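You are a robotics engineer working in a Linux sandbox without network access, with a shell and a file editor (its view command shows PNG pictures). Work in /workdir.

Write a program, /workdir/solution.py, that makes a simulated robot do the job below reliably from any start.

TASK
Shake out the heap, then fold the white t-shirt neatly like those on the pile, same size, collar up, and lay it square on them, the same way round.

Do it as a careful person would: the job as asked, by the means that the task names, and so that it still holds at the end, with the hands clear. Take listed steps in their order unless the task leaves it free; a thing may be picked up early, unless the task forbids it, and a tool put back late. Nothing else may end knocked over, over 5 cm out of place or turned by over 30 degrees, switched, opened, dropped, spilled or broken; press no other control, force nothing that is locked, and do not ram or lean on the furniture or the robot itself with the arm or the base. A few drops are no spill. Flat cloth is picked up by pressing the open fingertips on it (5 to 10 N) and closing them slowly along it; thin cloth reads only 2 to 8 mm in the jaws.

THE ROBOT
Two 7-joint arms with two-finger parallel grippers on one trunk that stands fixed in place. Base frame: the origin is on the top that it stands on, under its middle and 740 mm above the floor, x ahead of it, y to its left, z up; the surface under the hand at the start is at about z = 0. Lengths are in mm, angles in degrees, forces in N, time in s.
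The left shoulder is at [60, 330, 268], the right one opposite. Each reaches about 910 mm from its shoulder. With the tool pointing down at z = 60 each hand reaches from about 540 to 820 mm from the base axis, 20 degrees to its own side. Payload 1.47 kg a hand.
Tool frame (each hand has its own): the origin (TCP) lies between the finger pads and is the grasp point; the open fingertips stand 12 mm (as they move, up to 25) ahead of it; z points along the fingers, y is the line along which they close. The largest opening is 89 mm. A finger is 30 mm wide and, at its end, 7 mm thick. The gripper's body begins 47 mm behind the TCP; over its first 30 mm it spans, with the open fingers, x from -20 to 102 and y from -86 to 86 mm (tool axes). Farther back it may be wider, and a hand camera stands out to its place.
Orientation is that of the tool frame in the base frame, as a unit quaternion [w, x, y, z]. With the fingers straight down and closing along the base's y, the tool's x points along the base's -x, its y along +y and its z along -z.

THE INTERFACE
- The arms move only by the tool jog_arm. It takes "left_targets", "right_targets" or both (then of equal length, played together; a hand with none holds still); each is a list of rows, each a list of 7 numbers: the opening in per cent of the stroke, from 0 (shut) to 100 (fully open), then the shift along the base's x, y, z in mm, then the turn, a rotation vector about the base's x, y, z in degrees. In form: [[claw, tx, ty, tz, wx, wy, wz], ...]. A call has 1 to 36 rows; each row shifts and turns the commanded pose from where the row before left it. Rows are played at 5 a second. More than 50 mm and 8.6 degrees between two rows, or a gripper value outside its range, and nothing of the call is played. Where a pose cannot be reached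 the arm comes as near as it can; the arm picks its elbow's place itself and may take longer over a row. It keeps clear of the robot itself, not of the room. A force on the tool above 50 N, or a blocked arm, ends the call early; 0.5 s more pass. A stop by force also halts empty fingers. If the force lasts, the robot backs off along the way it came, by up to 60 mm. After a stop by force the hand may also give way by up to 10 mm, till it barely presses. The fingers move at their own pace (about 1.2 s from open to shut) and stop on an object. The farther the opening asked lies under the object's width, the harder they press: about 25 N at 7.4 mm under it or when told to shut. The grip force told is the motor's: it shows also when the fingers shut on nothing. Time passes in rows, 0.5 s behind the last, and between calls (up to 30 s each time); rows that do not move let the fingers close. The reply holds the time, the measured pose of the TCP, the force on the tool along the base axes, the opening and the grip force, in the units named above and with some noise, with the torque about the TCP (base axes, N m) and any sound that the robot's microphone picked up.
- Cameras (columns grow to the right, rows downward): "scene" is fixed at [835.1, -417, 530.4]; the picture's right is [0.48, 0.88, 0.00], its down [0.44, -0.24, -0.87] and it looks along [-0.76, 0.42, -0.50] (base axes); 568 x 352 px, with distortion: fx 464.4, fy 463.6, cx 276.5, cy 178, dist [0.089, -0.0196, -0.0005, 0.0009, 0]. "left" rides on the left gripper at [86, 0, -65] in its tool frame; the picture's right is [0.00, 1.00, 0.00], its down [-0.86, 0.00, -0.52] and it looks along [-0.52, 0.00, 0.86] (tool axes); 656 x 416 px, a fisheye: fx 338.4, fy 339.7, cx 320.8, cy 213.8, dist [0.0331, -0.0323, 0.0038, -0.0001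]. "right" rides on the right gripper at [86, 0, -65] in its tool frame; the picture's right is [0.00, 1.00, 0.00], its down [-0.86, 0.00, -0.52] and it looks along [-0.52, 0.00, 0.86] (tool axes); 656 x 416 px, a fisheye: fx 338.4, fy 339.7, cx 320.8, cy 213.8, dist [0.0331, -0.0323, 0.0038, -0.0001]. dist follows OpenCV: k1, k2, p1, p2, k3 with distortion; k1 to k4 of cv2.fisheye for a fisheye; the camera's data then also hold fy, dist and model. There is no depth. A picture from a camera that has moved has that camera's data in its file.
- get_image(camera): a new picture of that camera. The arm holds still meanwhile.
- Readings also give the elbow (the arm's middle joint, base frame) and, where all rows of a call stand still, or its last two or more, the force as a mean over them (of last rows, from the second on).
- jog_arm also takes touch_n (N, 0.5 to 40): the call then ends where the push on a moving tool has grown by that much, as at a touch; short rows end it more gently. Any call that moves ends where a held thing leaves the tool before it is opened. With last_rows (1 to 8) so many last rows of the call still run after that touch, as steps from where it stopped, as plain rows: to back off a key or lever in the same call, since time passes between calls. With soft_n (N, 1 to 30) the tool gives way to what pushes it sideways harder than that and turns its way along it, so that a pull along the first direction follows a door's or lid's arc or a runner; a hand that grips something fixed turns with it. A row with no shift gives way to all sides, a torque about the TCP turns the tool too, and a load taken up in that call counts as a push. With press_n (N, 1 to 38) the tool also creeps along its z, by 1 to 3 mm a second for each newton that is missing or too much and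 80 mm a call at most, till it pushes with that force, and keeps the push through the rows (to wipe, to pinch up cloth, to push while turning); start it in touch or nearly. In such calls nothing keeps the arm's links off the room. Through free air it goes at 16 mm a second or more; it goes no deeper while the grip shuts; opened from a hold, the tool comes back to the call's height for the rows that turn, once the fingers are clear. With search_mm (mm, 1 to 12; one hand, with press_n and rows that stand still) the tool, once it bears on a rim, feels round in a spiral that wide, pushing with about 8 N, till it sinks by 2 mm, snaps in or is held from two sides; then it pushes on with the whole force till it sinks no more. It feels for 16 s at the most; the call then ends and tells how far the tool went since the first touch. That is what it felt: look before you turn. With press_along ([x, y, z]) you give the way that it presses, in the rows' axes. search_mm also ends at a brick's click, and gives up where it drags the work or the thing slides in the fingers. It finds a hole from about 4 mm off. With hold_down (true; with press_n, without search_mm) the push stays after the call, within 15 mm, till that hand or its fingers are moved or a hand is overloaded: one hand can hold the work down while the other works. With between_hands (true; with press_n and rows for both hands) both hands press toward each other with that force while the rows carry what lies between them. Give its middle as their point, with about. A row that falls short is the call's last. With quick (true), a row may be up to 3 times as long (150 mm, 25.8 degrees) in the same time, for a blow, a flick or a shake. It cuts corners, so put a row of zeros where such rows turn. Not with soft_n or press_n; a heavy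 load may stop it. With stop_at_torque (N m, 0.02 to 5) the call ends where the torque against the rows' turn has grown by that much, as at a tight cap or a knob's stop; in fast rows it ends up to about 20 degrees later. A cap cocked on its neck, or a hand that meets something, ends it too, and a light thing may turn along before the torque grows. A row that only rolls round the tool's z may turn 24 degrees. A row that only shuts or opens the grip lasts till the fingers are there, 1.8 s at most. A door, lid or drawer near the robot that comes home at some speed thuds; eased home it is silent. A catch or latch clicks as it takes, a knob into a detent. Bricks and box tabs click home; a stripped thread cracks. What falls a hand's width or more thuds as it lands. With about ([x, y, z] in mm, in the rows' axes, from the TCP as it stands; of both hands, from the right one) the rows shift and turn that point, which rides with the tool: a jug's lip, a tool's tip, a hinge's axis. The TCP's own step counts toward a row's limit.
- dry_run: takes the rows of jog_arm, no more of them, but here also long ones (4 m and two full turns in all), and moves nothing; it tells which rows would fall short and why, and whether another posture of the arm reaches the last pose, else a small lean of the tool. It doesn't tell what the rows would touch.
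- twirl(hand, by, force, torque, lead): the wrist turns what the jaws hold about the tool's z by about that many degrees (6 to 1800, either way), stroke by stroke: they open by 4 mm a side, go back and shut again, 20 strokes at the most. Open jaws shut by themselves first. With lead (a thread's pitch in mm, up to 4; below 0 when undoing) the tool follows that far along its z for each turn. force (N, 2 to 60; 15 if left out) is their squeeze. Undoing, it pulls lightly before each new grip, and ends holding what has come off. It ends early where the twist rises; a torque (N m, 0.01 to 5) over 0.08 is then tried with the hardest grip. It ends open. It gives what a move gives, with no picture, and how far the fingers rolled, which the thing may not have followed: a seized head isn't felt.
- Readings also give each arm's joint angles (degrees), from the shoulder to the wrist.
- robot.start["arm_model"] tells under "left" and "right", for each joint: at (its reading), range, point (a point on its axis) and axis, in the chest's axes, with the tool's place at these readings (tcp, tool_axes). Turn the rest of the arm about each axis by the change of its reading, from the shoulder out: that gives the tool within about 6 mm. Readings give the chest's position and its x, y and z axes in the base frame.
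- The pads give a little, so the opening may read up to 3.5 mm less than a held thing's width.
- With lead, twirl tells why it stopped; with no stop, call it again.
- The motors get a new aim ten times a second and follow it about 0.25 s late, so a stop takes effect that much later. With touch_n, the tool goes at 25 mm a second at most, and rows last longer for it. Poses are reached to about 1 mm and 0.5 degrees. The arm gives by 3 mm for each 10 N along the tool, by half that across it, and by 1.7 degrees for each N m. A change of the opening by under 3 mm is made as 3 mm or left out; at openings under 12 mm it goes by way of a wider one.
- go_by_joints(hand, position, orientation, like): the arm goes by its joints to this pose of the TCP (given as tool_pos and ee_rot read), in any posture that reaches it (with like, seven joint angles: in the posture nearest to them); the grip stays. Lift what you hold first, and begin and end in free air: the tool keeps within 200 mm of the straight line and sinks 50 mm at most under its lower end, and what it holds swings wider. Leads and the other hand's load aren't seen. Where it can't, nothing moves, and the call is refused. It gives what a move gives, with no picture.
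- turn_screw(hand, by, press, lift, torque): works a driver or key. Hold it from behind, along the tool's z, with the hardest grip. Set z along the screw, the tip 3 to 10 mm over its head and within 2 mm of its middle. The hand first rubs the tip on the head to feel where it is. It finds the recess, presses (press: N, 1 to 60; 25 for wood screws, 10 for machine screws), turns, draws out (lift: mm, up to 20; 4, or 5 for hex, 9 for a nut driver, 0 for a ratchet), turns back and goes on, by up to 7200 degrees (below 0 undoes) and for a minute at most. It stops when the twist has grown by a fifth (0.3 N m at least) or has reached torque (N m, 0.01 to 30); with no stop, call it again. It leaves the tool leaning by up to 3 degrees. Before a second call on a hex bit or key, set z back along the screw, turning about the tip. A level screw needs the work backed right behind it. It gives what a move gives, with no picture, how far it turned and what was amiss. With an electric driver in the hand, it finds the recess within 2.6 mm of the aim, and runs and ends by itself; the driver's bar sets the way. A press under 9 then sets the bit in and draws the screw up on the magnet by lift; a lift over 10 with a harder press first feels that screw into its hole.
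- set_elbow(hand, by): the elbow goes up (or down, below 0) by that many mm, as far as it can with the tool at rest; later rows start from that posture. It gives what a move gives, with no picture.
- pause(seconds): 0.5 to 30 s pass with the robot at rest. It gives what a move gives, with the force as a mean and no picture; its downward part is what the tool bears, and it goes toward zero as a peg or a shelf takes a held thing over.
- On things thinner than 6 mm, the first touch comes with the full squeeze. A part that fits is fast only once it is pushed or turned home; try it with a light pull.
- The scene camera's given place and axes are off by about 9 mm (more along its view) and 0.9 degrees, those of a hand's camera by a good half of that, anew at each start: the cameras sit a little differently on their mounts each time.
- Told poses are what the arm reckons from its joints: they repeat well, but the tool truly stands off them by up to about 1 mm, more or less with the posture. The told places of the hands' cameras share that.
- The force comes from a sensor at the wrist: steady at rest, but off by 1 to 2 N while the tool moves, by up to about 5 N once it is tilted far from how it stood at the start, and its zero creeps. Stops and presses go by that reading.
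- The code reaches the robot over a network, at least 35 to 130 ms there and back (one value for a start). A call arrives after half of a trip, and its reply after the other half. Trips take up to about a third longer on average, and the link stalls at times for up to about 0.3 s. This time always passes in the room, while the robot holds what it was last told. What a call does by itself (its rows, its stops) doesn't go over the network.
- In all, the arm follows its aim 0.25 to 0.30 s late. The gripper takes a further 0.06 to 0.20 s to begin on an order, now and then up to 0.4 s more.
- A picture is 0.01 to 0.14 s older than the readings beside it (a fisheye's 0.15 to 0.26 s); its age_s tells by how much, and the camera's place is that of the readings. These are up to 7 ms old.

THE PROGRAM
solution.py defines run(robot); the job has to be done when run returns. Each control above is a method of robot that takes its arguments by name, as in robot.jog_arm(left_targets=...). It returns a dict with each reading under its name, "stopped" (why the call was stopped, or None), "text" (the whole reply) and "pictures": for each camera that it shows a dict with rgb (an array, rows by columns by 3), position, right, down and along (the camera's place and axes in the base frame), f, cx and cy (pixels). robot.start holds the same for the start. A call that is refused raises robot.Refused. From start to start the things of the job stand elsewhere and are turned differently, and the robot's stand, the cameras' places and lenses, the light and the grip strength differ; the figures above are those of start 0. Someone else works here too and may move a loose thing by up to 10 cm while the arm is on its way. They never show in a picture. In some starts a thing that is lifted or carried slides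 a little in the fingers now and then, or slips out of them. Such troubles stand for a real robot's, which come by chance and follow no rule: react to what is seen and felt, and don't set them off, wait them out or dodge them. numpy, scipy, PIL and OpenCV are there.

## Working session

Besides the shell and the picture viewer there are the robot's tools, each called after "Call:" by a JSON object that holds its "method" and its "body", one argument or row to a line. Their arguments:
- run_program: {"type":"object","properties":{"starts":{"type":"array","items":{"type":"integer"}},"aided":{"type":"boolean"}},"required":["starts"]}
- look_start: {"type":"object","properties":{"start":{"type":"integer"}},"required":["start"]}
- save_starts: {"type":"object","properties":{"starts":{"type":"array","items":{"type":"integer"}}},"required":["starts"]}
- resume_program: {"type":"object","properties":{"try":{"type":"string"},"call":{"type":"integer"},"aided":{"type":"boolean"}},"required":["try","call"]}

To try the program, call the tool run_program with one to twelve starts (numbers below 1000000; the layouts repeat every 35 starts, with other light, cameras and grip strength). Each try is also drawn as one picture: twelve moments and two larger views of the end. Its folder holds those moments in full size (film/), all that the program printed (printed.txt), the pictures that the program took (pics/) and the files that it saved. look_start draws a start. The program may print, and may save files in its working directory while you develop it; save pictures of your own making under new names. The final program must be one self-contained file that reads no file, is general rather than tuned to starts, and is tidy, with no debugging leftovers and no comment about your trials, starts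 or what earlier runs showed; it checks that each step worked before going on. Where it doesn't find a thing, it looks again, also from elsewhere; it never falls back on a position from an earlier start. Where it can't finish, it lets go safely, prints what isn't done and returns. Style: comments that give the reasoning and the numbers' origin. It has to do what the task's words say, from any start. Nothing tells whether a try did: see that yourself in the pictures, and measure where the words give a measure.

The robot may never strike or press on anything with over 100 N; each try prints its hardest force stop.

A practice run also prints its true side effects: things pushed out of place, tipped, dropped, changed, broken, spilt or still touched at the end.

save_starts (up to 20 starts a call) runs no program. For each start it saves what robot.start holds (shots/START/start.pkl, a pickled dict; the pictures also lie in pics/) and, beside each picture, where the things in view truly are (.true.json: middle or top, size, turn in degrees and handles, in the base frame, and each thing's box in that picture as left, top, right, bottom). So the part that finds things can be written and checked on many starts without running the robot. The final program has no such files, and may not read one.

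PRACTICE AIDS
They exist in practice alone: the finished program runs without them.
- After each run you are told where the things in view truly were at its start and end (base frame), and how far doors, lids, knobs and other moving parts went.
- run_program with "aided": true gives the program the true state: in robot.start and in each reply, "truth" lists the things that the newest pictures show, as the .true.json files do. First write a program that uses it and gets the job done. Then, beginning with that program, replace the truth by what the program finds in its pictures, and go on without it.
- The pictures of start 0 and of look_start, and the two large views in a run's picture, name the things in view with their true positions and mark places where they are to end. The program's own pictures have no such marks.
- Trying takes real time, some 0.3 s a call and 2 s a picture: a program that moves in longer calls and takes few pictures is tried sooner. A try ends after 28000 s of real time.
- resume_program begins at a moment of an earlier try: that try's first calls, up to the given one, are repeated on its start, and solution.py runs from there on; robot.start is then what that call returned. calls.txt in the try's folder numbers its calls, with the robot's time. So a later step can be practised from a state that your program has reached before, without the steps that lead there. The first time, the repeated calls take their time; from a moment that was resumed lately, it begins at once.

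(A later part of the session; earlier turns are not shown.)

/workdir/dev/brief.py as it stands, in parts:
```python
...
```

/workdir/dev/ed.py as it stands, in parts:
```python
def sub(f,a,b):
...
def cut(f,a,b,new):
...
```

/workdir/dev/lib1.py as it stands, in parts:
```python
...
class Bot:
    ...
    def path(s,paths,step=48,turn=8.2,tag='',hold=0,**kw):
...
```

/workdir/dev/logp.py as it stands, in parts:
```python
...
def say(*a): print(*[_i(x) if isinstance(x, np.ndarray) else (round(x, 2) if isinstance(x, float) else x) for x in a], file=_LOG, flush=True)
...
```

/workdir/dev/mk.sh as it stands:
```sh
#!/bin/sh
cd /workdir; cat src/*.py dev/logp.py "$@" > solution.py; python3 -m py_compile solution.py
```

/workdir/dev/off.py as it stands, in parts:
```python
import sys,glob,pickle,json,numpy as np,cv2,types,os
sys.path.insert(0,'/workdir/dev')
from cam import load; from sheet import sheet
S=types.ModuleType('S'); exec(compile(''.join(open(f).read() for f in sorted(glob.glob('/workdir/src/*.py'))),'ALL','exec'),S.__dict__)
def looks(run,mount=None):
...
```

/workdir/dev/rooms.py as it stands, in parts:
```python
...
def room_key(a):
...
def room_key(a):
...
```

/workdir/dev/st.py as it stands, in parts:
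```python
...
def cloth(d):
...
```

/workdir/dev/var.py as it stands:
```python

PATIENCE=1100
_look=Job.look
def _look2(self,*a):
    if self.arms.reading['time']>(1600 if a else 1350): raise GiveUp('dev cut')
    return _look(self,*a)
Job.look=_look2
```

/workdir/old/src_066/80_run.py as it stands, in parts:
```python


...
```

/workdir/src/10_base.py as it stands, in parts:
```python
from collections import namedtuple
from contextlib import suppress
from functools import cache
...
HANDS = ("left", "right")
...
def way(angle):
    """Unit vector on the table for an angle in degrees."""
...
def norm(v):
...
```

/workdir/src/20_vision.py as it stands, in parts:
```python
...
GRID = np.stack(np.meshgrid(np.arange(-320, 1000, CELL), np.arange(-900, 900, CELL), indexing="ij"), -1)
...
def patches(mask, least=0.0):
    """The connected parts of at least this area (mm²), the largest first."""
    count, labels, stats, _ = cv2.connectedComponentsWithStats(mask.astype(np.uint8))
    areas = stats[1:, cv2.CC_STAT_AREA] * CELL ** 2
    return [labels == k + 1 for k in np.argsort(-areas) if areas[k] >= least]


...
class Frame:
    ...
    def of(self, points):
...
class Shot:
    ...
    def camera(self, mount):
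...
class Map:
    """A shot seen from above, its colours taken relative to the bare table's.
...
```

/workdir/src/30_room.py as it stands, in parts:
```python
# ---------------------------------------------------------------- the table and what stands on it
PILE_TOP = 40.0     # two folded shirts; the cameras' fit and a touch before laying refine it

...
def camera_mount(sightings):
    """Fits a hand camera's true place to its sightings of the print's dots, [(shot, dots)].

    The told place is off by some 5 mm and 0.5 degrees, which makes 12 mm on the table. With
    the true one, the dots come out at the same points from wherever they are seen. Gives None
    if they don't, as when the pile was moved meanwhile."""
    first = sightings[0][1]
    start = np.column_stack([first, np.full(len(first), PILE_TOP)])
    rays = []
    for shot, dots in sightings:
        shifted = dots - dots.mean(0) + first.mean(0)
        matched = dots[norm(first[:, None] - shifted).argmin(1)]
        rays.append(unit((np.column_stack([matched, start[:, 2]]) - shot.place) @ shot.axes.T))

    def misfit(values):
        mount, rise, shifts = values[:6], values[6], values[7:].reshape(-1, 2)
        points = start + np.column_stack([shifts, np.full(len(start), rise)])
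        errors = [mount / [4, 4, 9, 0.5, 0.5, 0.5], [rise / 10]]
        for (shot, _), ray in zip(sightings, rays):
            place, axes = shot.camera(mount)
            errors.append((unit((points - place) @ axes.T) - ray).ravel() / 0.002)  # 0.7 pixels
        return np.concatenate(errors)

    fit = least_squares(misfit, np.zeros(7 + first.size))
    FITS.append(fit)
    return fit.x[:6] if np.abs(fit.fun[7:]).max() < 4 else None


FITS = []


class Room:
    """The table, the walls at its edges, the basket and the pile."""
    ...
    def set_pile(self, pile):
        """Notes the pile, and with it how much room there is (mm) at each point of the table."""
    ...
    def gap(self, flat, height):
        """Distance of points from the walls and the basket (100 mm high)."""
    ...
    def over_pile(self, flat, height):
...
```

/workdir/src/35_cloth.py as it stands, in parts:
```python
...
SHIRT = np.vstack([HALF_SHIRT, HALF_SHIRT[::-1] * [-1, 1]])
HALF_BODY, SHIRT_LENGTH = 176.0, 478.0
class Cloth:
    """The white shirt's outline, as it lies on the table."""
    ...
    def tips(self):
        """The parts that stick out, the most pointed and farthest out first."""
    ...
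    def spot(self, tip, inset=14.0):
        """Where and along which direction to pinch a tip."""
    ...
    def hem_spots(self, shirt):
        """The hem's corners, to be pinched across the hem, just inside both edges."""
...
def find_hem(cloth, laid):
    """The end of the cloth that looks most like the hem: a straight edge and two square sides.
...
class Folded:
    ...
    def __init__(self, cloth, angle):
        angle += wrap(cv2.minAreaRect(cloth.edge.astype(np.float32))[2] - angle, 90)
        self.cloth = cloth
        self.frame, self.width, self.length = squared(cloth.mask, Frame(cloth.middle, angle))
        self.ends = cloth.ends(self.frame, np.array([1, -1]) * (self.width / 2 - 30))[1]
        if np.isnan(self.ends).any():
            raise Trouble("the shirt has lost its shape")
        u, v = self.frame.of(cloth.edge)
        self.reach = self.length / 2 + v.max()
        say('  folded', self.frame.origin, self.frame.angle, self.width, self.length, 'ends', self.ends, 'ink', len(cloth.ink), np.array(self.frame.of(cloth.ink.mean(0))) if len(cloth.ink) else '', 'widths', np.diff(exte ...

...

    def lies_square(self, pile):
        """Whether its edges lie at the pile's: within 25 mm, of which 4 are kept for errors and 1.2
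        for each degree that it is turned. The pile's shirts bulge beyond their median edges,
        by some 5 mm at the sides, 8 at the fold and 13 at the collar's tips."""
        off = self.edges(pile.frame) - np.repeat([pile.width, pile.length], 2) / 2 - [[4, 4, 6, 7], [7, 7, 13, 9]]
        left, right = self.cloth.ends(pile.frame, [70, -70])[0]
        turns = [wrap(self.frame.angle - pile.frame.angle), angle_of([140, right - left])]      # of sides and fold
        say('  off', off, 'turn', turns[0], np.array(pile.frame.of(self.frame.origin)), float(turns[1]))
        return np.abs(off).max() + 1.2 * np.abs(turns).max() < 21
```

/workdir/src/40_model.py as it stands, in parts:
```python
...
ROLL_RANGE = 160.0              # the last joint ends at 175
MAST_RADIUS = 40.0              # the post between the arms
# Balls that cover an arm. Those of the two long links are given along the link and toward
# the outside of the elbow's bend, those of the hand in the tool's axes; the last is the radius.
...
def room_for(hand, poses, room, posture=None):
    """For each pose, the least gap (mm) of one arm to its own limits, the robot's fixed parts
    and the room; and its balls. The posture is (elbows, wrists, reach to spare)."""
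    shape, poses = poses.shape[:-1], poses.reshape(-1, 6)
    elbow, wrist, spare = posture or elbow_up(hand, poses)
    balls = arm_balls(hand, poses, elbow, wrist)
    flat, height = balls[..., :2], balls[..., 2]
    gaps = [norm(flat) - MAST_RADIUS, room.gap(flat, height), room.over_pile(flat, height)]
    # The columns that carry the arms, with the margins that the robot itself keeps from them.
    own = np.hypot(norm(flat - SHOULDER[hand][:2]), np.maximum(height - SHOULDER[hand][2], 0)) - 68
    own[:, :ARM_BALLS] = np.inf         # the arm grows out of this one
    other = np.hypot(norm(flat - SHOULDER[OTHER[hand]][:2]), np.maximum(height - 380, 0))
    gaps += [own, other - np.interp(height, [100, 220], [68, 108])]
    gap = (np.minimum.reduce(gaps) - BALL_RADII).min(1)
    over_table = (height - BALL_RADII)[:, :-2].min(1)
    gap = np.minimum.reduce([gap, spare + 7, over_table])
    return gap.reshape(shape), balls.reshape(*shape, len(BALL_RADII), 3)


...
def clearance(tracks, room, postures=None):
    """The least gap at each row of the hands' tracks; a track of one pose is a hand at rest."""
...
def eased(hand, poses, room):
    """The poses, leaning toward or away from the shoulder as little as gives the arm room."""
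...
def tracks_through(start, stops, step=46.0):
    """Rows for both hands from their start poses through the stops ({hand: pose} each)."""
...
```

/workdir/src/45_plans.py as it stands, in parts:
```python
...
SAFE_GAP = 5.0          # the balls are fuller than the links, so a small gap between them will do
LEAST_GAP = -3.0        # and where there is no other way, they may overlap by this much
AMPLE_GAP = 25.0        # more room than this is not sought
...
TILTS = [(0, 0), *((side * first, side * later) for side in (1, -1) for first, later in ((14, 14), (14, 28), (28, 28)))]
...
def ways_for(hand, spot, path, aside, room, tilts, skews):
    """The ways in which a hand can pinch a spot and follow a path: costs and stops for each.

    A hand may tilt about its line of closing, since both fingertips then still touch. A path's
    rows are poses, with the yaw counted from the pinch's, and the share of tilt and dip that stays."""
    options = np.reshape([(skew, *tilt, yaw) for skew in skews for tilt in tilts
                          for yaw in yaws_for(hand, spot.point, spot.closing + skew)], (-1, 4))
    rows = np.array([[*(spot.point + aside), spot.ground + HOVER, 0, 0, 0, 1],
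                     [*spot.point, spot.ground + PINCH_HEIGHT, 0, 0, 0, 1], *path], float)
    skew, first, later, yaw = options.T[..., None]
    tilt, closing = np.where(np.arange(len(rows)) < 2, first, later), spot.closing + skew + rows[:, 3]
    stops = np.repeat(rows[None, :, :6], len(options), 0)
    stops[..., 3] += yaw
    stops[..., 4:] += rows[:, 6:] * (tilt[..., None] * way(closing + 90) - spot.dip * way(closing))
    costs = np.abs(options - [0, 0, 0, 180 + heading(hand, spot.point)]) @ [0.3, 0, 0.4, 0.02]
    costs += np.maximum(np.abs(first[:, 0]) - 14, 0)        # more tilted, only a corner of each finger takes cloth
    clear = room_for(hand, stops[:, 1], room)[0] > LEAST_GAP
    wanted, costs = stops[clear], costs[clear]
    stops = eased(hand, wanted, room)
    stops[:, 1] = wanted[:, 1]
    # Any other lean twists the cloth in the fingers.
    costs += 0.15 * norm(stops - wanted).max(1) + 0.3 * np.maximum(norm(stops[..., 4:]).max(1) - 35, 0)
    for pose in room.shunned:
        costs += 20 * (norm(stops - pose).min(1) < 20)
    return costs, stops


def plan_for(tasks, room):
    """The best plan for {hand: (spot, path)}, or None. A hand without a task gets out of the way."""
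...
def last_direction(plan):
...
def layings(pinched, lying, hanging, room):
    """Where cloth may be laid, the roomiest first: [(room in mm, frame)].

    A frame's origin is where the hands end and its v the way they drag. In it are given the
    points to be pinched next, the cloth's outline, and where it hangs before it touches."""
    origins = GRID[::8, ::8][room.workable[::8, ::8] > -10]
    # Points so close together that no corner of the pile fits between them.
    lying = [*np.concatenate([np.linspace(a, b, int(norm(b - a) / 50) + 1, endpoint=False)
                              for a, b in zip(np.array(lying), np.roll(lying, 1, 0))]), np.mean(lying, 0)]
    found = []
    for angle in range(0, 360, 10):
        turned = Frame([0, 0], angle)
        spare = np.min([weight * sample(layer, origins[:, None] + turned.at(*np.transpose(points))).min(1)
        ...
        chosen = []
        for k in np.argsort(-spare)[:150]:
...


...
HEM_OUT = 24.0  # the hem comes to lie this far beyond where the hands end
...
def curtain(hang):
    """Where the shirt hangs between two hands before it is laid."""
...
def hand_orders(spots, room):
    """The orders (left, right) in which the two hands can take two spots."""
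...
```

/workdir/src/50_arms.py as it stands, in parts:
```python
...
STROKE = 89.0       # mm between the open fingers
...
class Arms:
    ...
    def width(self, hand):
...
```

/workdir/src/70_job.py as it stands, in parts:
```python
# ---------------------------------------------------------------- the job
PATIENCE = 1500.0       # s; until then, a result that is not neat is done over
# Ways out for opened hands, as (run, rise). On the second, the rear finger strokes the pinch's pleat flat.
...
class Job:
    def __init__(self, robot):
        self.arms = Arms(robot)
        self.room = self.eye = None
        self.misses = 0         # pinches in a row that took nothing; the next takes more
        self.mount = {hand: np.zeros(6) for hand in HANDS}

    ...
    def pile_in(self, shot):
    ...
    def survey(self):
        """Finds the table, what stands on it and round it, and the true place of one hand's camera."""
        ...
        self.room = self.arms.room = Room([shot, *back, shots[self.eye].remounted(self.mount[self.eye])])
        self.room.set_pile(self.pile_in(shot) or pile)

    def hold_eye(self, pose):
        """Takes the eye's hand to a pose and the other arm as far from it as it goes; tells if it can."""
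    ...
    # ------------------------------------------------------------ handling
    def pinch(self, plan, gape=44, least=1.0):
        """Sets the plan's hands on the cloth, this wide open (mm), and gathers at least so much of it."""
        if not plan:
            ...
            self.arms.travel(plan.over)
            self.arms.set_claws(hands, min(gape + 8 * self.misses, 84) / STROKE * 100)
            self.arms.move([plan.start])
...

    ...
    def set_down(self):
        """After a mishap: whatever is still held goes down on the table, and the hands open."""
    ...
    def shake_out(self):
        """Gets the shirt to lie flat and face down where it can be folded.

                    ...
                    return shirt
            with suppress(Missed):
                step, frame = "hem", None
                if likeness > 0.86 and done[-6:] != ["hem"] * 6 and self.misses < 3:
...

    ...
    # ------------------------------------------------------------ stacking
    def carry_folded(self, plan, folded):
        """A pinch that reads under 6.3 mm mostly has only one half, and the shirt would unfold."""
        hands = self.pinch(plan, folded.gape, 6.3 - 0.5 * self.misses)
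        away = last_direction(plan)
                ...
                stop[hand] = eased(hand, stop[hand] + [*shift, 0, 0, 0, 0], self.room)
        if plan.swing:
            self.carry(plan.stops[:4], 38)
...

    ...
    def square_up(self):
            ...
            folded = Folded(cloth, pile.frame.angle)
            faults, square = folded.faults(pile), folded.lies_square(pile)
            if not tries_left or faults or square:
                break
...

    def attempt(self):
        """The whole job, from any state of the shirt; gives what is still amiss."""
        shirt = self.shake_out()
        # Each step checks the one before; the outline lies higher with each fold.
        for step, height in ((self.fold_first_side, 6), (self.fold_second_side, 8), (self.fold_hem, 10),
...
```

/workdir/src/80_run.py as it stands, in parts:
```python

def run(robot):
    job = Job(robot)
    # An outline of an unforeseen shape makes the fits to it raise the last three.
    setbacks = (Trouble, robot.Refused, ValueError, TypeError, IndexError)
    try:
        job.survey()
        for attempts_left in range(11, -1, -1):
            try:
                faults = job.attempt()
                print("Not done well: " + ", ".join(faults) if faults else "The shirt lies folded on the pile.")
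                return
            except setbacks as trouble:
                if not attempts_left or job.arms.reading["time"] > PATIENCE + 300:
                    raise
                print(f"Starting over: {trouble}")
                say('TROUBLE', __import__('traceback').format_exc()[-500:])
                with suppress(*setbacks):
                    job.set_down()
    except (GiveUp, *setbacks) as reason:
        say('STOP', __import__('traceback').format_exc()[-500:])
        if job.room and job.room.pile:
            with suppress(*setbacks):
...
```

View /workdir/out/a.png

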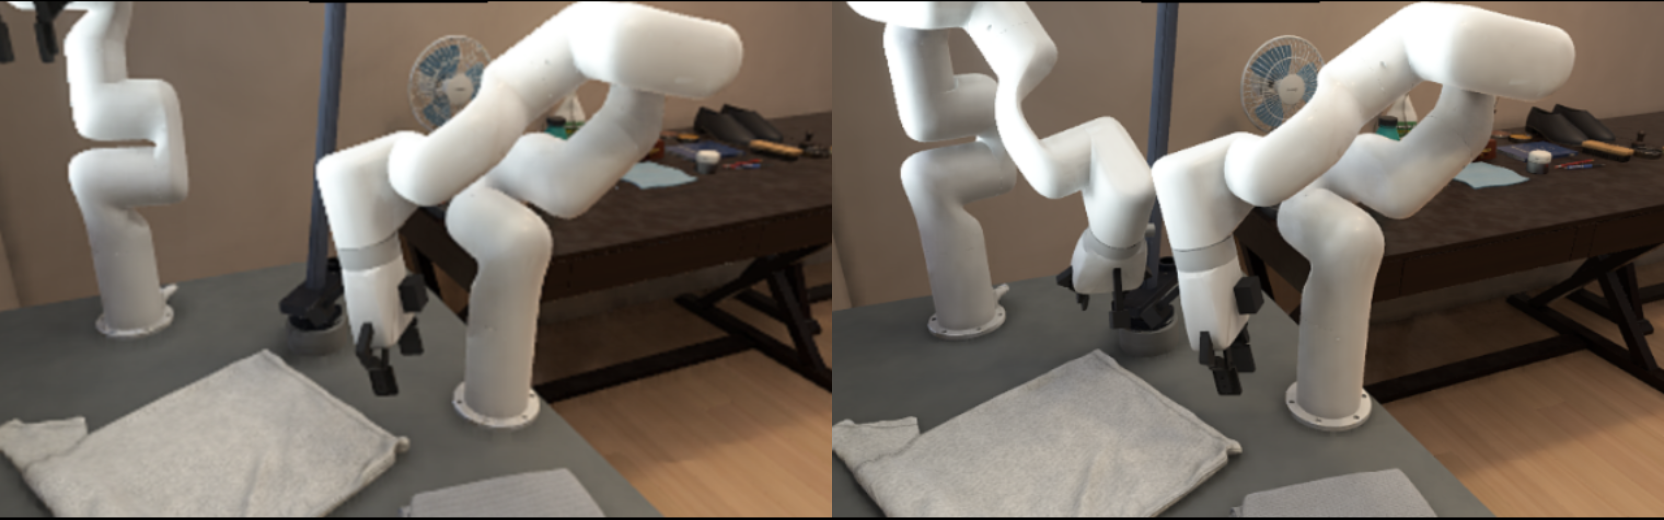

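```bash
cd /workdir; export OMP_NUM_THREADS=1 OPENBLAS_NUM_THREADS=1; cp -r src old/src_067b 2>/dev/null; python3 - <<'E'
import sys; sys.path.insert(0,'/workdir/dev')
from ed import *
sub(M,'''MAST_RADIUS = 40.0              # the post between the arms
''','''MAST_RADIUS = 40.0              # the post between the arms; its foot is 22 mm wider all round
''')
sub(M,'''    gaps = [norm(flat) - MAST_RADIUS, room.gap(flat, height), room.over_pile(flat, height)]
''','''    gaps = [norm(flat) - MAST_RADIUS - np.interp(height, [80, 130], [22, 0]),
            room.gap(flat, height), room.over_pile(flat, height)]
''')
sub(P,'''    clear = room_for(hand, stops[:, 1], room)[0] > LEAST_GAP
    wanted''','''    # A pinch that has failed twice is not tried again.
    failures = (norm(stops[:, 1:2] - np.reshape(room.shunned, (-1, 6))) < 20).sum(1)
    clear = (room_for(hand, stops[:, 1], room)[0] > LEAST_GAP) & (failures < 2)
    wanted''')
cut(J,'''        hands = self.pinch(plan, folded.gape, 6.3 - 0.5 * self.misses)''','''        if plan.swing:''','''        gape = self.gape(folded.gape)
        hands = self.pinch(plan, folded.gape, 6.3 - 0.5 * self.misses)
        away = last_direction(plan)
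        # Cloth that the jaws have spanned but not gathered hangs down with the rest; on the soft
        # pile they gather more. Each hand makes up for its slack (a fit to measured layings):
        # upward while the shirt hangs, and onward once it lies.
        shares = [(0, 1)] * (len(plan.stops) - 7) + [(0.6, 1)] + [(1, 0)] * 3
        for hand in hands:
            slack = 0.68 * (gape - 67) - (gape - folded.gape) / 2 - 5 * (self.arms.width(hand) - 8.2) - 6 * on_pile
            for stop, (onward, upward) in zip(plan.stops[3:], np.clip(slack, -25, 22) * np.array(shares)):
                stop[hand] = eased(hand, stop[hand] + [*(onward * way(away)), upward, 0, 0, 0], self.room)
''')
sub(J,'def carry_folded(self, plan, folded):','def carry_folded(self, plan, folded, on_pile=False):')
sub(J,'''            with suppress(Missed):
                self.carry_folded(plan, folded)''','''            with suppress(Missed):
                self.carry_folded(plan, folded, on_pile=True)''')
sub(J,'''    def pinch(self, plan, gape=44, least=1.0):
''','''    def gape(self, wanted):
        """How wide (mm) the jaws open for a pinch; wider after each that took nothing."""
        return min(wanted + 8 * self.misses, 84)

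    def pinch(self, plan, gape=44, least=1.0):
''')
sub(J,'min(gape + 8 * self.misses, 84) / STROKE','self.gape(gape) / STROKE')
sub(J,'PATIENCE = 1500.0 ','PATIENCE = 1800.0 ')
sub(J,'''            faults, square = folded.faults(pile), folded.lies_square(pile)
''','''            # The fewer fresh starts are left, the less is to be gained by one for a near thing.
            faults = folded.faults(pile)
            square = folded.lies_square(pile, 3 * min(self.arms.reading["time"] / PATIENCE, 1))
''')
sub(C,'def lies_square(self, pile):','def lies_square(self, pile, slack):')
sub(C,'np.abs(turns).max() < 21','np.abs(turns).max() < 21 + slack')
E
cat dev/ed.py; diff -r old/src_067 src; cat dev/t5.py; cat dev/off.py | head -40
```

```text
def sub(f,a,b):
    f='/workdir/src/'+f; s=open(f).read(); assert s.count(a)==1,(f,s.count(a),a); open(f,'w').write(s.replace(a,b))
def cut(f,a,b,new):
    f='/workdir/src/'+f; s=open(f).read(); i=s.index(a); k=s.index(b,i) if b else len(s); open(f,'w').write(s[:i]+new+s[k:])
B,V,R,C,M,P,A,J,U='10_base.py 20_vision.py 30_room.py 35_cloth.py 40_model.py 45_plans.py 50_arms.py 70_job.py 80_run.py'.split()
diff -r old/src_067/35_cloth.py src/35_cloth.py
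243c243
<     def lies_square(self, pile):
---
>     def lies_square(self, pile, slack):
251c251
<         return np.abs(off).max() + 1.2 * np.abs(turns).max() < 21
---
>         return np.abs(off).max() + 1.2 * np.abs(turns).max() < 21 + slack
diff -r old/src_067/40_model.py src/40_model.py
16c16
< MAST_RADIUS = 40.0              # the post between the arms
---
> MAST_RADIUS = 40.0              # the post between the arms; its foot is 22 mm wider all round
99c99,100
<     gaps = [norm(flat) - MAST_RADIUS, room.gap(flat, height), room.over_pile(flat, height)]
---
>     gaps = [norm(flat) - MAST_RADIUS - np.interp(height, [80, 130], [22, 0]),
>             room.gap(flat, height), room.over_pile(flat, height)]
diff -r old/src_067/45_plans.py src/45_plans.py
98c98,100
<     clear = room_for(hand, stops[:, 1], room)[0] > LEAST_GAP
---
>     # A pinch that has failed twice is not tried again.
>     failures = (norm(stops[:, 1:2] - np.reshape(room.shunned, (-1, 6))) < 20).sum(1)
>     clear = (room_for(hand, stops[:, 1], room)[0] > LEAST_GAP) & (failures < 2)
diff -r old/src_067/70_job.py src/70_job.py
4c4
< PATIENCE = 1500.0       # s; until then, a result that is not neat is done over
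---
> PATIENCE = 1800.0       # s; until then, a result that is not neat is done over
128a129,132
>     def gape(self, wanted):
>         """How wide (mm) the jaws open for a pinch; wider after each that took nothing."""
>         return min(wanted + 8 * self.misses, 84)
> 
137c141
<             self.arms.set_claws(hands, min(gape + 8 * self.misses, 84) / STROKE * 100)
---
>             self.arms.set_claws(hands, self.gape(gape) / STROKE * 100)
432c436
<     def carry_folded(self, plan, folded):
---
>     def carry_folded(self, plan, folded, on_pile=False):
433a438
>         gape = self.gape(folded.gape)
436,437c441,444
<         # Cloth that the jaws have spanned but not gathered hangs down with the rest, and a short
<         # shirt keeps its pleats. The last stops make up for both, by a fit to measured layings.
---
>         # Cloth that the jaws have spanned but not gathered hangs down with the rest; on the soft
>         # pile they gather more. Each hand makes up for its slack (a fit to measured layings):
>         # upward while the shirt hangs, and onward once it lies.
>         shares = [(0, 1)] * (len(plan.stops) - 7) + [(0.6, 1)] + [(1, 0)] * 3
439,442c446,448
<             slack = 0.43 * (folded.gape - 68) - 3.9 * (self.arms.width(hand) - 7.6) + 0.35 * (folded.length - 230)
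<             for stop, share in zip(plan.stops[-4:], (0.6, 1, 1, 1)):
<                 shift = share * np.clip(slack, -22, 15) * way(away)
<                 stop[hand] = eased(hand, stop[hand] + [*shift, 0, 0, 0, 0], self.room)
---
>             slack = 0.68 * (gape - 67) - (gape - folded.gape) / 2 - 5 * (self.arms.width(hand) - 8.2) - 6 * on_pile
>             for stop, (onward, upward) in zip(plan.stops[3:], np.clip(slack, -25, 22) * np.array(shares)):
>                 stop[hand] = eased(hand, stop[hand] + [*(onward * way(away)), upward, 0, 0, 0], self.room)
478c484,486
<             faults, square = folded.faults(pile), folded.lies_square(pile)
---
>             # The fewer fresh starts are left, the less is to be gained by one for a near thing.
>             faults = folded.faults(pile)
>             square = folded.lies_square(pile, 3 * min(self.arms.reading["time"] / PATIENCE, 1))
487c495
<                 self.carry_folded(plan, folded)
---
>                 self.carry_folded(plan, folded, on_pile=True)
# whole job offline with an idealised shirt: tests the planners
import sys,time,traceback; sys.path.insert(0,'dev')
from fake import *
from rooms import room_key as room_of
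verbose='-v' in sys.argv
if not verbose: S.say=lambda *a:0
class FC(S.Cloth):
    def __init__(s,poly,room,ink):
        s.room=room; s.mask=S.painted(poly); s.points,s.edge=S.GRID[s.mask],S.outline(s.mask); s.middle=s.points.mean(0); s.depth=S.depth_in(s.mask); s.ink=np.zeros((300*ink,2)); s.hidden=[]
        s.view=types.SimpleNamespace(height=6,shot=types.SimpleNamespace(place=np.array([380,0,720.])))
S.Folded.roughness=lambda s:0
def sym(h): h=np.array(h,float); return np.vstack([h,h[::-1]*[-1,1]])
def trial(s,seed):
    rng=np.random.default_rng(seed); r=Fake((glob.glob(f'runs/015_start{s}')+glob.glob(f'runs/03[67]_start{s}'))[0]); j=S.Job(r); j.room=j.arms.room=r.room=ROOM; pass
    j.eye=min(S.HANDS,key=lambda h:S.norm(ROOM.pile.frame.origin-S.SHOULDER[h][:2])); st={}; log=[]; ROOM.shunned=[]
    c=np.array(r.L[0]['truth']['white']['centre'][:2]); a=np.arange(0,360,40)+rng.uniform(0,40); st['poly']=c+S.way(a)*rng.uniform(70,115,len(a))[:,None]; st['k']=0; st['face']=rng.random()<.5
    j.note_pile=lambda *a:0; j.square_up=lambda:(j.look_at_pile(),[])[1]; j.shot=lambda h:0
    def look(height=6): j.view([300,0]); return FC(st['poly'],ROOM,st['face'] and st['k']>=3 or st.get('f',0)>2)
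    j.look=look; lay=j.lay; to=j.handle
    def lay2(plan,F,opening=50):
        lay(plan,F); hang=plan.stops[2]['left' if 'left' in plan.start else 'right'][2]-60; G=S.Frame(F.at(0,22*(hang>400 and len(plan.start)==2))+rng.normal(0,6,2),F.angle+180+rng.normal(0,2)); m=rng.choice([-1,1])
        if len(plan.start)==1: P=np.array([[0,-10],[60,120],[70,400],[0,520],[-80,350],[-60,100]]); st['k']=1; log.append('D')
        elif hang==370 and st['k']==1: P=np.array([[270,-5],[m*90+30,300],[m*90-30,300],[-270,-5]]); st['k']=2; log.append('X')
        elif hang==370: P=sym([[240,0],[230,40],[176,70],[170,340]]); st['k']=3; log.append('S'); st['body']=F.angle
        else:
            pair=[S.Spot(plan.start[h][:2],0) for h in S.HANDS]; side=np.sign(F.of(plan.stops[-1]['left'][:2])[0]); st['face']^=bool(side!=S.same_face_side(pair,st['body'])); st['body']=G.angle
            SH=S.SHIRT.copy(); SH[[2,3,8,9],0]*=np.repeat(rng.uniform(.85,1.13,2),2); st['SH']=SH; P=SH if hang>400 else sym([[176,0],[176,260],[150,330]]); log.append(f"{'H' if hang>400 else 'h'}{F.angle:.0f}"); st['G']=G; st['f']=0
        st['poly']=G.at(*P.T); return F
    PK=sym([[99,-120],[99,112],[55,122],[40,120]]); N=lambda F,d=8,a=3:S.Frame(F.origin+rng.normal(0,d,2),F.angle+rng.normal(0,a))
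    cf=j.carry_folded
    def to2(plan,opening,*a):
        (cf if isinstance(opening,S.Folded) else to)(plan,opening,*a); st['f']+=1; k=st['f']; log.append(('fffRCCCCCC'[k-1])+'%d'%plan.worth+'s'*bool(plan.swing)); P=st['SH'].copy(); P[:,0]=np.clip(P[:,0],-96 if k>1 else -300,96)
        st['poly']=st['G'].at(*P.T); st['ink']=None
        if k>2:
            end,prev=(np.mean([p[:2] for p in plan.stops[i].values()],0) for i in (-1,-3)); d=S.angle_of(end-prev)
            F=N(S.Frame(st['G'].at(0,365),st['G'].angle) if k==3 else S.Frame(end-95*S.way(d),d+180) if k==4 else S.Frame(end-60*S.way(d),d))
            st['poly']=F.at(*PK.T); st['ink']=F.at(0,-55) if k>3 else None
    def look2(height=6):
        c=look(height); c.ink=np.zeros((0,2)) if st.get('f',0) else c.ink
        if st.get('ink') is not None: c.ink=np.tile(st['ink'],(300,1))
        return c
    j.look=look2; j.arms.force=lambda h:np.array([0,0,7.])
    j.lay=lay2; j.handle=j.carry_folded=to2; t=time.time()
    try: j.attempt(); log.append('OK')
    except (S.Trouble,S.GiveUp) as e: log.append(repr(e)+'@'+'<'.join([f.name for f in traceback.extract_tb(e.__traceback__)][::-1][:5]))
    print(s,seed,' '.join(log),f'| sim {r.t:.0f} cpu {time.time()-t:.0f} seats {r.seats} trips {r.trips} worst {r.worst:.0f}',flush=True)
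PL={}
for a in sys.argv[1:]:
    if a=='-v': continue
    s,*seeds=map(int,a.split(':')); ROOM=room_of(s)
    for seed in seeds or (0,1): trial(s,seed)
import sys,glob,pickle,json,numpy as np,cv2,types,os
sys.path.insert(0,'/workdir/dev')
from cam import load; from sheet import sheet
S=types.ModuleType('S'); exec(compile(''.join(open(f).read() for f in sorted(glob.glob('/workdir/src/*.py'))),'ALL','exec'),S.__dict__)
def looks(run,mount=None):
    L=pickle.load(open(run+'/looks.pkl','rb'))
    fs=[f for f in sorted(glob.glob(run+'/pics/*.png')) if not os.path.basename(f).startswith('000')]
    assert len(fs)>=len(L),(len(fs),len(L))
    fs=fs[-len(L):] if len(fs)>len(L) else fs
    for l,f in zip(L,fs):
        l['file']=f
        if l['cam']!='scene':
            m=l.get('mount',np.zeros(6)) if mount is None else mount[l['cam']]
            l['shot']=S.Shot(load(f),l['poses'],l['cam'],m)
    return L
def crop(im,box):
    x0,x1,y0,y1=box; g=S.GRID[0,0]
    return im[int((x0-g[0])/2):int((x1-g[0])/2),int((y0-g[1])/2):int((y1-g[1])/2)]
def colour(shot,z=0,dim=True):
    c,seen=shot.from_above(z); im=(np.exp(c)-4).clip(0,255).astype(np.uint8)[:,:,::-1].copy()
    if dim: im[~seen]//=3
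    return im
def px(p): return np.round((np.asarray(p)-S.GRID[0,0])[...,::-1]/2).astype(np.int32)
def poly(im,P,c,closed=True): cv2.polylines(im,[px(P)],closed,c,1)
def dot(im,p,c,r=3): cv2.circle(im,px(p[:2]).tolist(),r,c,-1)
def cont(im,m,c): cv2.drawContours(im,cv2.findContours(m.astype(np.uint8),cv2.RETR_LIST,cv2.CHAIN_APPROX_NONE)[0],-1,c,1)
NAMES='u1 u2 elb f1 f2 f3 wr fl g190 g140 b+ b- cam fin+ fin-'.split()
def why(tracks,room,post=None):
    out=[]; B={}
    for h in S.HANDS:
        P=tracks[h]; e,w,sp=post[h] if post else S.elbow_up(h,P); b=S.arm_balls(h,P,e,w); B[h]=b; fl,z=b[...,:2],b[...,2]
        if len(P)<2: continue
        G={'mast':S.norm(fl)-S.MAST_RADIUS,'room':room.gap(fl,z),'pile':room.over_pile(fl,z)}
        c=np.hypot(S.norm(fl-S.SHOULDER[h][:2]),np.maximum(z-268,0))-68; c[:,:7]=np.inf; G['own']=c
        G['other']=np.hypot(S.norm(fl-S.SHOULDER[S.OTHER[h]][:2]),np.maximum(z-380,0))-np.interp(z,[100,220],[68,108])
        zz=z.copy(); zz[:,-2:]=999; G['table']=zz
        for n,g in G.items():
            g=g-S.BALL_RADII; i,k=np.unravel_index(g.argmin(),g.shape); out.append((g.min(),f'{h[0]}:{n}:{NAMES[k]}@{i}/{len(P)}'))
        i=sp.argmin(); out.append((sp[i]+7,f'{h[0]}:limit@{i}/{len(P)}{P[i].round().astype(int).tolist()}'))
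    g=S.norm(B['left'][:,:,None]-B['right'][:,None])-S.BALLS_APART; i,a,b=np.unravel_index(g.argmin(),g.shape); out.append((g.min(),f'pair:{NAMES[a]}-{NAMES[b]}@{i}/{len(g)}'))
```

```bash
cd /workdir; export OMP_NUM_THREADS=1 OPENBLAS_NUM_THREADS=1; cat > dev/tidy.py <<'E'
import glob,re,ast,sys,collections
s=''.join(open(f).read() for f in sorted(glob.glob('/workdir/src/*.py')))
s=s.replace('\n\nFITS = []\n','').replace('    FITS.append(fit)\n','')
s='\n'.join(l for l in s.split('\n') if not l.strip().startswith('say('))
assert 'say(' not in s and 'FITS' not in s and 'traceback' not in s
t=ast.parse(s)
loads=collections.Counter([n.id for n in ast.walk(t) if isinstance(n,ast.Name) and isinstance(n.ctx,ast.Load)]+[n.attr for n in ast.walk(t) if isinstance(n,ast.Attribute) and isinstance(n.ctx,ast.Load)])
for n in ast.walk(t):
    names=[]
    if isinstance(n,(ast.FunctionDef,ast.ClassDef)): names=[n.name]
    if isinstance(n,(ast.Import,ast.ImportFrom)): names=[a.asname or a.name for a in n.names]
    if isinstance(n,ast.Name) and isinstance(n.ctx,ast.Store): names=[n.id]
    if isinstance(n,ast.Attribute) and isinstance(n.ctx,ast.Store): names=[n.attr]
    for k in names:
        if not loads[k] and k not in('_','run','__init__'): print('unused',k,n.lineno)
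    if isinstance(n,ast.FunctionDef):
        L={m.id for m in ast.walk(n) if isinstance(m,ast.Name) and isinstance(m.ctx,ast.Load)}
        St={m.id for m in ast.walk(n) if isinstance(m,ast.Name) and isinstance(m.ctx,ast.Store)}|{a.arg for a in n.args.args}
        for k in St-L-{'_','self'}: print('unused local',k,'in',n.name)
import builtins
defined={n.id for n in ast.walk(t) if isinstance(n,ast.Name) and isinstance(n.ctx,ast.Store)}|{n.name for n in ast.walk(t) if isinstance(n,(ast.FunctionDef,ast.ClassDef,ast.ExceptHandler))}|{a.arg for a in ast.walk(t) if isinstance(a,ast.arg)}|{a.asname or a.name for n in ast.walk(t) if isinstance(n,(ast.Import,ast.ImportFrom)) for a in n.names}|set(dir(builtins))
print('undefined',{n.id for n in ast.walk(t) if isinstance(n,ast.Name)}-defined)
print('lines',s.count('\n'),'longest',sorted(map(len,s.split('\n')))[-8:], 'over120',sum(len(l)>120 for l in s.split('\n')))
open(sys.argv[1],'w').write(s)
E
python3 dev/tidy.py out/tidy.py; (timeout 280 python3 dev/t5.py 9:0 > out/t5a.txt 2>&1 &) ; cat > dev/t41.py <<'E'
import sys; sys.path.insert(0,'/workdir/dev')
from off import *; from rooms import room_key
S.say=lambda *a:0
room=room_key('067:168'); L=looks(glob.glob('/workdir/runs/067_*168')[0]); shot=L[-1]['shot']
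c=S.Cloth(S.Map(shot,6,room.table),room); sh,lk=S.find_hem(c,None); sp=c.hem_spots(sh); print(lk,[s.point for s in sp]); 
for pair in S.hand_orders(sp,room):
    p=S.plan_for({h:(s,[]) for h,s in zip(S.HANDS,pair)},room); print(p.worth,{h:v.round() for h,v in p.start.items()})
    room.shunned+=list(p.start.values())*2
    p=S.plan_for({h:(s,[]) for h,s in zip(S.HANDS,pair)},room); print(p and (p.worth,{h:v.round() for h,v in p.start.items()}))
print([bool(S.plan_for({h:(c.spot(t),[])},room)) for t in c.tips() for h in S.HANDS])
E
timeout 250 python3 dev/t41.py; python3 dev/brief.py 067 173,151 | grep -B6 -A1 "Trouble:\|Slipped:"; sleep 60; cat out/t5a.txt
```

```text
unused local count in patches
unused local u in __init__
undefined set()
lines 2048 longest [124, 124, 125, 126, 128, 128, 129, 131] over120 11
0.9819598359706945 [array([200.08749941, 238.75831217]), array([ 74.85646165, -42.66163593])]
[True, True, True, True, True, True, True, True]
126/301s state 0.94 dssshh
126/301s    flat? 9.44 10.58 -1.25 [-2,-8]
126/301s   ease -14.6 best -4.6
127/301s flap 1 [226,345,166,12] 96.0
141/335s one flap: stray 23.0 neck 27.83 other side [172,166]
141/335s TROUBLE Traceback (most recent call last):
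141/335s <run_path>.Trouble: the first side is not folded in straight
141/335s 
--
129/295s state 0.99 dssssh
129/295s    flat? 6.33 9.1 4.37 [-6,3]
129/295s hem [321,-217] 81.97 face_up True ink 361 13 23
129/295s   by hem_laying True turns True
   !! 136 [1092] t=311 carry<lay L[475,-232,125,-33,2,-4] w2.1 F[0,0,-1] e11 R[165,-193,129,147,-27,11] w0.0 F[0,0,0] e7 stopped in row 3 (right hand): the held thing left the tool; the commanded pose is now the measured one
136/311s TROUBLE         ~~~~~~~~^^^^^^^^^^^^^
136/311s <run_path>.Slipped: the shirt slipped out of a hand
136/311s 
```

```bash
cd /workdir; export OMP_NUM_THREADS=1 OPENBLAS_NUM_THREADS=1; cat out/t5a.txt; python3 - <<'E'
import sys; sys.path.insert(0,'/workdir/dev')
from ed import *
open('/workdir/src/80_run.py','w').write('''

def run(robot):
    job = Job(robot)
    # An outline of an unforeseen shape makes the fits to it raise the last four.
    setbacks = (Trouble, robot.Refused, ValueError, TypeError, IndexError, cv2.error)
    for attempts_left in range(11, -1, -1):
        try:
            faults = job.attempt()
            print("Not done well: " + ", ".join(faults) if faults else "The shirt lies folded on the pile.")
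            return
        except (GiveUp, *setbacks) as reason:
            say('TROUBLE', __import__('traceback').format_exc()[-500:])
            if job.surveyed:        # before that, the hands hold nothing
                with suppress(*setbacks):
                    job.set_down()
            if isinstance(reason, GiveUp) or not attempts_left or job.arms.reading["time"] > PATIENCE + 300:
                print(f"Not done: the shirt is not folded on the pile ({reason}).")
                return
            print(f"Starting over: {reason}")
''')
sub(J,'''        self.room = self.eye = None
''','''        self.room = self.eye = None
        self.surveyed = False
''')
sub(J,'''        self.room.set_pile(self.pile_in(shot) or pile)
''','''        self.room.set_pile(self.pile_in(shot) or pile)
        self.surveyed = True
''')
sub(J,'''        shirt = self.shake_out()
''','''        if not self.surveyed:
            self.survey()
        shirt = self.shake_out()
''')
sub(J,'''makes up for its slack (a fit to measured layings):
''','''makes up for its slack (the factors are empirical):
''')
sub(B,'from collections import namedtuple\n','''"""Shakes out the white t-shirt, folds it like those on the pile and lays it on them.

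1. Survey the table, the walls, the basket and the pile with a hand's camera.
2. Shake out: lift, shake and lay the shirt by its tips until it lies flat and face down.
3. Fold both sides in, then the hem's half over the collar's.
4. Roll the folded shirt over, so that front and collar are on top.
5. Carry it onto the pile, measure it there and lay it anew if it is off.

Each step begins with a look at what the one before has left. If that is not as it should be,
or the shirt slips, the job starts over from step 2. Lengths are in mm, angles in degrees.
"""
from collections import namedtuple
''')
sub(V,'count, labels, stats, _ =','_, labels, stats, _ =')
sub(C,'''        u, v = self.frame.of(cloth.edge)
        self.reach = self.length / 2 + v.max()
''','''        self.reach = self.length / 2 + self.frame.of(cloth.edge)[1].max()
''')
sub(R,'''PILE_TOP = 40.0     # two folded shirts; the cameras' fit and a touch before laying refine it''','''PILE_TOP = 40.0     # the height of two folded shirts''')
sub(P,'''    origins = GRID[::8, ::8]''','''    origins = GRID[::8, ::8]''')
E
sed -i 's/j.eye=min(S.HANDS,key/j.surveyed=True; j.eye=min(S.HANDS,key/' dev/t5.py
python3 dev/tidy.py out/tidy.py; awk 'length>120{print FILENAME": "FNR": "$0}' out/tidy.py; grep -n "PILE_TOP" src/*.py | head -40; grep -n "def _survey2" -A3 dev/logp.py
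```

```text
undefined set()
lines 2057 longest [124, 124, 125, 126, 128, 128, 129, 131] over120 11
out/tidy.py: 932:         return 0 if a == b or there[hand] and (a, b) == (0, 1) else 1 + np.abs(places[hand][a] - places[hand][b]).max() / 50
out/tidy.py: 1008:                 costs, stops = ways_for(hand, spot, path, aside, room, *((TILTS[:1], (0,)) if plain else (TILTS, spot.skews)))
out/tidy.py: 1021:             worth = np.interp(gap, [LEAST_GAP, SAFE_GAP, AMPLE_GAP], [-20, SAFE_GAP, AMPLE_GAP], -np.inf) - np.add.outer(*costs)
out/tidy.py: 1115:                                     *(-lean * frame.along), tilt] for middle, share, height, span, lean, tilt in stages])
out/tidy.py: 1179:     for spare, frame in layings(np.add(pinched, [0, HEM_OUT]), SHIRT * [1, -1] + [0, HEM_OUT], curtain(SHIRT_LENGTH), room):
out/tidy.py: 1272:     spots = [Spot(frame.at(side * (packet.width / 2 - GRIP_IN), fold), frame.angle + 180, 6, (0, -12, 12), 10) for side in (1, -1)]
out/tidy.py: 1440:         back_up = {hand: eased(hand, [*pose[:2], max(pose[2], HOVER), *pose[3:]], self.room) for hand, pose in stops[-1].items()}
out/tidy.py: 1448:             halts = [k for k in range(least, 1 if quick else rows) if all(tracks[hand][k, 2] > FREE_AIR for hand in moving)]
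out/tidy.py: 1784:             ways = [[{hand: eased(hand, stop[hand] + share * short, self.room) for hand, share in zip(HANDS, (-left, 1 - left))}
out/tidy.py: 1786:             down = max(ways, key=lambda stops: min(0, clearance(tracks_through(self.arms.poses(), stops), self.room).min()))
out/tidy.py: 1845:         self.room.places = sorted(((worth - 12 * (frame is laid), frame, sides) for worth, frame, sides in self.room.places),
src/30_room.py:4:PILE_TOP = 40.0     # the height of two folded shirts
src/30_room.py:37:    colour, seen = shot.from_above(PILE_TOP)
src/30_room.py:129:    start = np.column_stack([first, np.full(len(first), PILE_TOP)])
src/30_room.py:216:        return np.hypot(np.maximum(sample(self.off_pile, flat), 0), np.maximum(height - PILE_TOP, 0))
src/35_cloth.py:18:        on_pile = painted(hull([*pile, *self.projected(pile, PILE_TOP, view.height)]))
src/35_cloth.py:83:        raised_point = self.projected(point, self.view.height, PILE_TOP + 10)
src/35_cloth.py:85:            point, ground = raised_point, PILE_TOP + 10
src/35_cloth.py:91:        return [Spot(point, pile.angle + 90, PILE_TOP + 20, (0, -30, 30, 90)) for point in pile.at([0, 0], [60, 0])
src/35_cloth.py:92:                if sample(self.depth, self.projected(point, PILE_TOP + 20, self.view.height)) > 35]
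src/45_plans.py:421:    ground = PILE_TOP * (sample(room.off_pile, points).min() < 10)
src/45_plans.py:469:                plan = carrying_plan(Packet(start), option[1], room, PILE_TOP + 10, option[2])
src/45_plans.py:477:    return best_of(costing(carrying_plan(packet, frame, room, PILE_TOP + 10, throw), cost - room.landings[0][0])
src/70_job.py:22:        return find_pile(Map(shot, PILE_TOP, self.room.table), self.room.table)
src/70_job.py:479:            under, cloth = (Cloth(Map(shot, PILE_TOP + rise, self.room.table), self.room, True) for rise in (0, 14))
35:def _survey2(self):
36-    _survey(self); R = self.room; P = R.pile; G = TRUTH.get('grey')
37-    _pickle.dump(dict(eye=self.eye, mount=self.mount[self.eye].tolist(), table=np.packbits(R.table).tobytes(), basket=np.packbits(R.off_basket < 0).tobytes(), walls=[(o.tolist(), float(d)) for o, d in R.walls],
38-        pile=(P.frame.origin.tolist(), P.frame.angle, float(P.width), float(P.length), P.ink.tolist(), float(P.light))), open('room.pkl', 'wb'))
```

```bash
cd /workdir; export OMP_NUM_THREADS=1 OPENBLAS_NUM_THREADS=1; cp out/tidy.py out/tidy_before.py; python3 - <<'E'
import sys; sys.path.insert(0,'/workdir/dev')
from ed import *
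sub(P,'''        return 0 if a == b or there[hand] and (a, b) == (0, 1) else 1 + np.abs(places[hand][a] - places[hand][b]).max() / 50
''','''        stays = a == b or there[hand] and (a, b) == (0, 1)
        return 0 if stays else 1 + np.abs(places[hand][a] - places[hand][b]).max() / 50
''')
sub(P,'''                costs, stops = ways_for(hand, spot, path, aside, room, *((TILTS[:1], (0,)) if plain else (TILTS, spot.skews)))
''','''                tilts, skews = (TILTS[:1], (0,)) if plain else (TILTS, spot.skews)
                costs, stops = ways_for(hand, spot, path, aside, room, tilts, skews)
''')
sub(P,'''[-20, SAFE_GAP, AMPLE_GAP], -np.inf) - np.add.outer(*costs)
''','''[-20, SAFE_GAP, AMPLE_GAP], -np.inf)
            worth -= np.add.outer(*costs)
''')
sub(P,'''                                    *(-lean * frame.along), tilt] for middle, share, height, span, lean, tilt in stages])
''','''                                    *(-lean * frame.along), tilt]
                                   for middle, share, height, span, lean, tilt in stages])
''')
sub(P,'''    for spare, frame in layings(np.add(pinched, [0, HEM_OUT]), SHIRT * [1, -1] + [0, HEM_OUT], curtain(SHIRT_LENGTH), room):
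''','''    for spare, frame in layings(np.add(pinched, [0, HEM_OUT]), SHIRT * [1, -1] + [0, HEM_OUT],
                                curtain(SHIRT_LENGTH), room):
''')
sub(P,'''6, (0, -12, 12), 10) for side in (1, -1)]
''','''6, (0, -12, 12), 10)
             for side in (1, -1)]
''')
sub(A,'''self.room) for hand, pose in stops[-1].items()}
        tracks''','''self.room)
                   for hand, pose in stops[-1].items()}
        tracks''')
sub(A,'''1 if quick else rows) if all(''','''1 if quick else rows)
                     if all(''')
sub(J,'''            ways = [[{hand: eased(hand, stop[hand] + share * short, self.room) for hand, share in zip(HANDS, (-left, 1 - left))}
                     for stop in down] for left in (0.5, 0.25, 0.75, 0, 1)]
            down = max(ways, key=lambda stops: min(0, clearance(tracks_through(self.arms.poses(), stops), self.room).min()))
''','''            ways = [[{hand: eased(hand, stop[hand] + share * short, self.room)
                      for hand, share in zip(HANDS, (-left, 1 - left))} for stop in down]
                    for left in (0.5, 0.25, 0.75, 0, 1)]
            poses = self.arms.poses()
            down = max(ways, key=lambda stops: min(0, clearance(tracks_through(poses, stops), self.room).min()))
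''')
sub(J,'''frame, sides) for worth, frame, sides in self.room.places),
                                  key=lambda place: -place[0])''','''frame, sides)
                                   for worth, frame, sides in self.room.places), key=lambda place: -place[0])''')
E
python3 dev/tidy.py out/tidy.py; cat out/t5a.txt; (timeout 280 python3 dev/t5.py 22:0 > out/t5b.txt 2>&1 ); cat out/t5a.txt out/t5b.txt
```

```text
undefined set()
lines 2067 longest [119, 119, 119, 119, 120, 120, 120, 120] over120 0
   tight let_go<lay<spread 2/3 -11 plan 20 ['-11 l:room:elb@1/2'] [[245, 442, 82, 150, -5, -3], [151, -89, 82, 188, 0, 0]] [[-12, -35, -23, 171, -17, 49, -48], [50, -30, 24, 169, 18, 40, 49]]
9 0 D X S H250 H120 f11 f16 f0 R-7 C-9 OK | sim 278 cpu 100 seats 10 trips 46 worst -11
   tight let_go<lay<spread 2/3 -11 plan 20 ['-11 l:room:elb@1/2'] [[245, 442, 82, 150, -5, -3], [151, -89, 82, 188, 0, 0]] [[-12, -35, -23, 171, -17, 49, -48], [50, -30, 24, 169, 18, 40, 49]]
9 0 D X S H250 H120 f11 f16 f0 R-7 C-9 OK | sim 278 cpu 100 seats 10 trips 46 worst -11
   tightJ go_by_joints<reset_elbows<carry -18 ['-18 l:room:elb@4/14'] [-29. -69.  27. 130.  26. 117.  -8.] [ 43. -53.   0. 133.   1. 102.  43.]
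22 0 D X S H270 H270 f-10 f12 f3 R7 C7 OK | sim 267 cpu 51 seats 3 trips 44 worst -18
```

```bash
cd /workdir; cp -r src old/src_068; : > dev/var.py; dev/mk.sh dev/var.py; tail -5 solution.py | cut -c1-100; grep -n "^PATIENCE" solution.py
```

```text
    _survey(self); R = self.room; P = R.pile; G = TRUTH.get('grey')
    _pickle.dump(dict(eye=self.eye, mount=self.mount[self.eye].tolist(), table=np.packbits(R.table).
        pile=(P.frame.origin.tolist(), P.frame.angle, float(P.width), float(P.length), P.ink.tolist(
    say('surveyed', P.frame.origin, P.frame.angle, float(P.width), float(P.length), *(['err', P.fram
Job.survey = _survey2
1562:PATIENCE = 1800.0       # s; until then, a result that is not neat is done over
```

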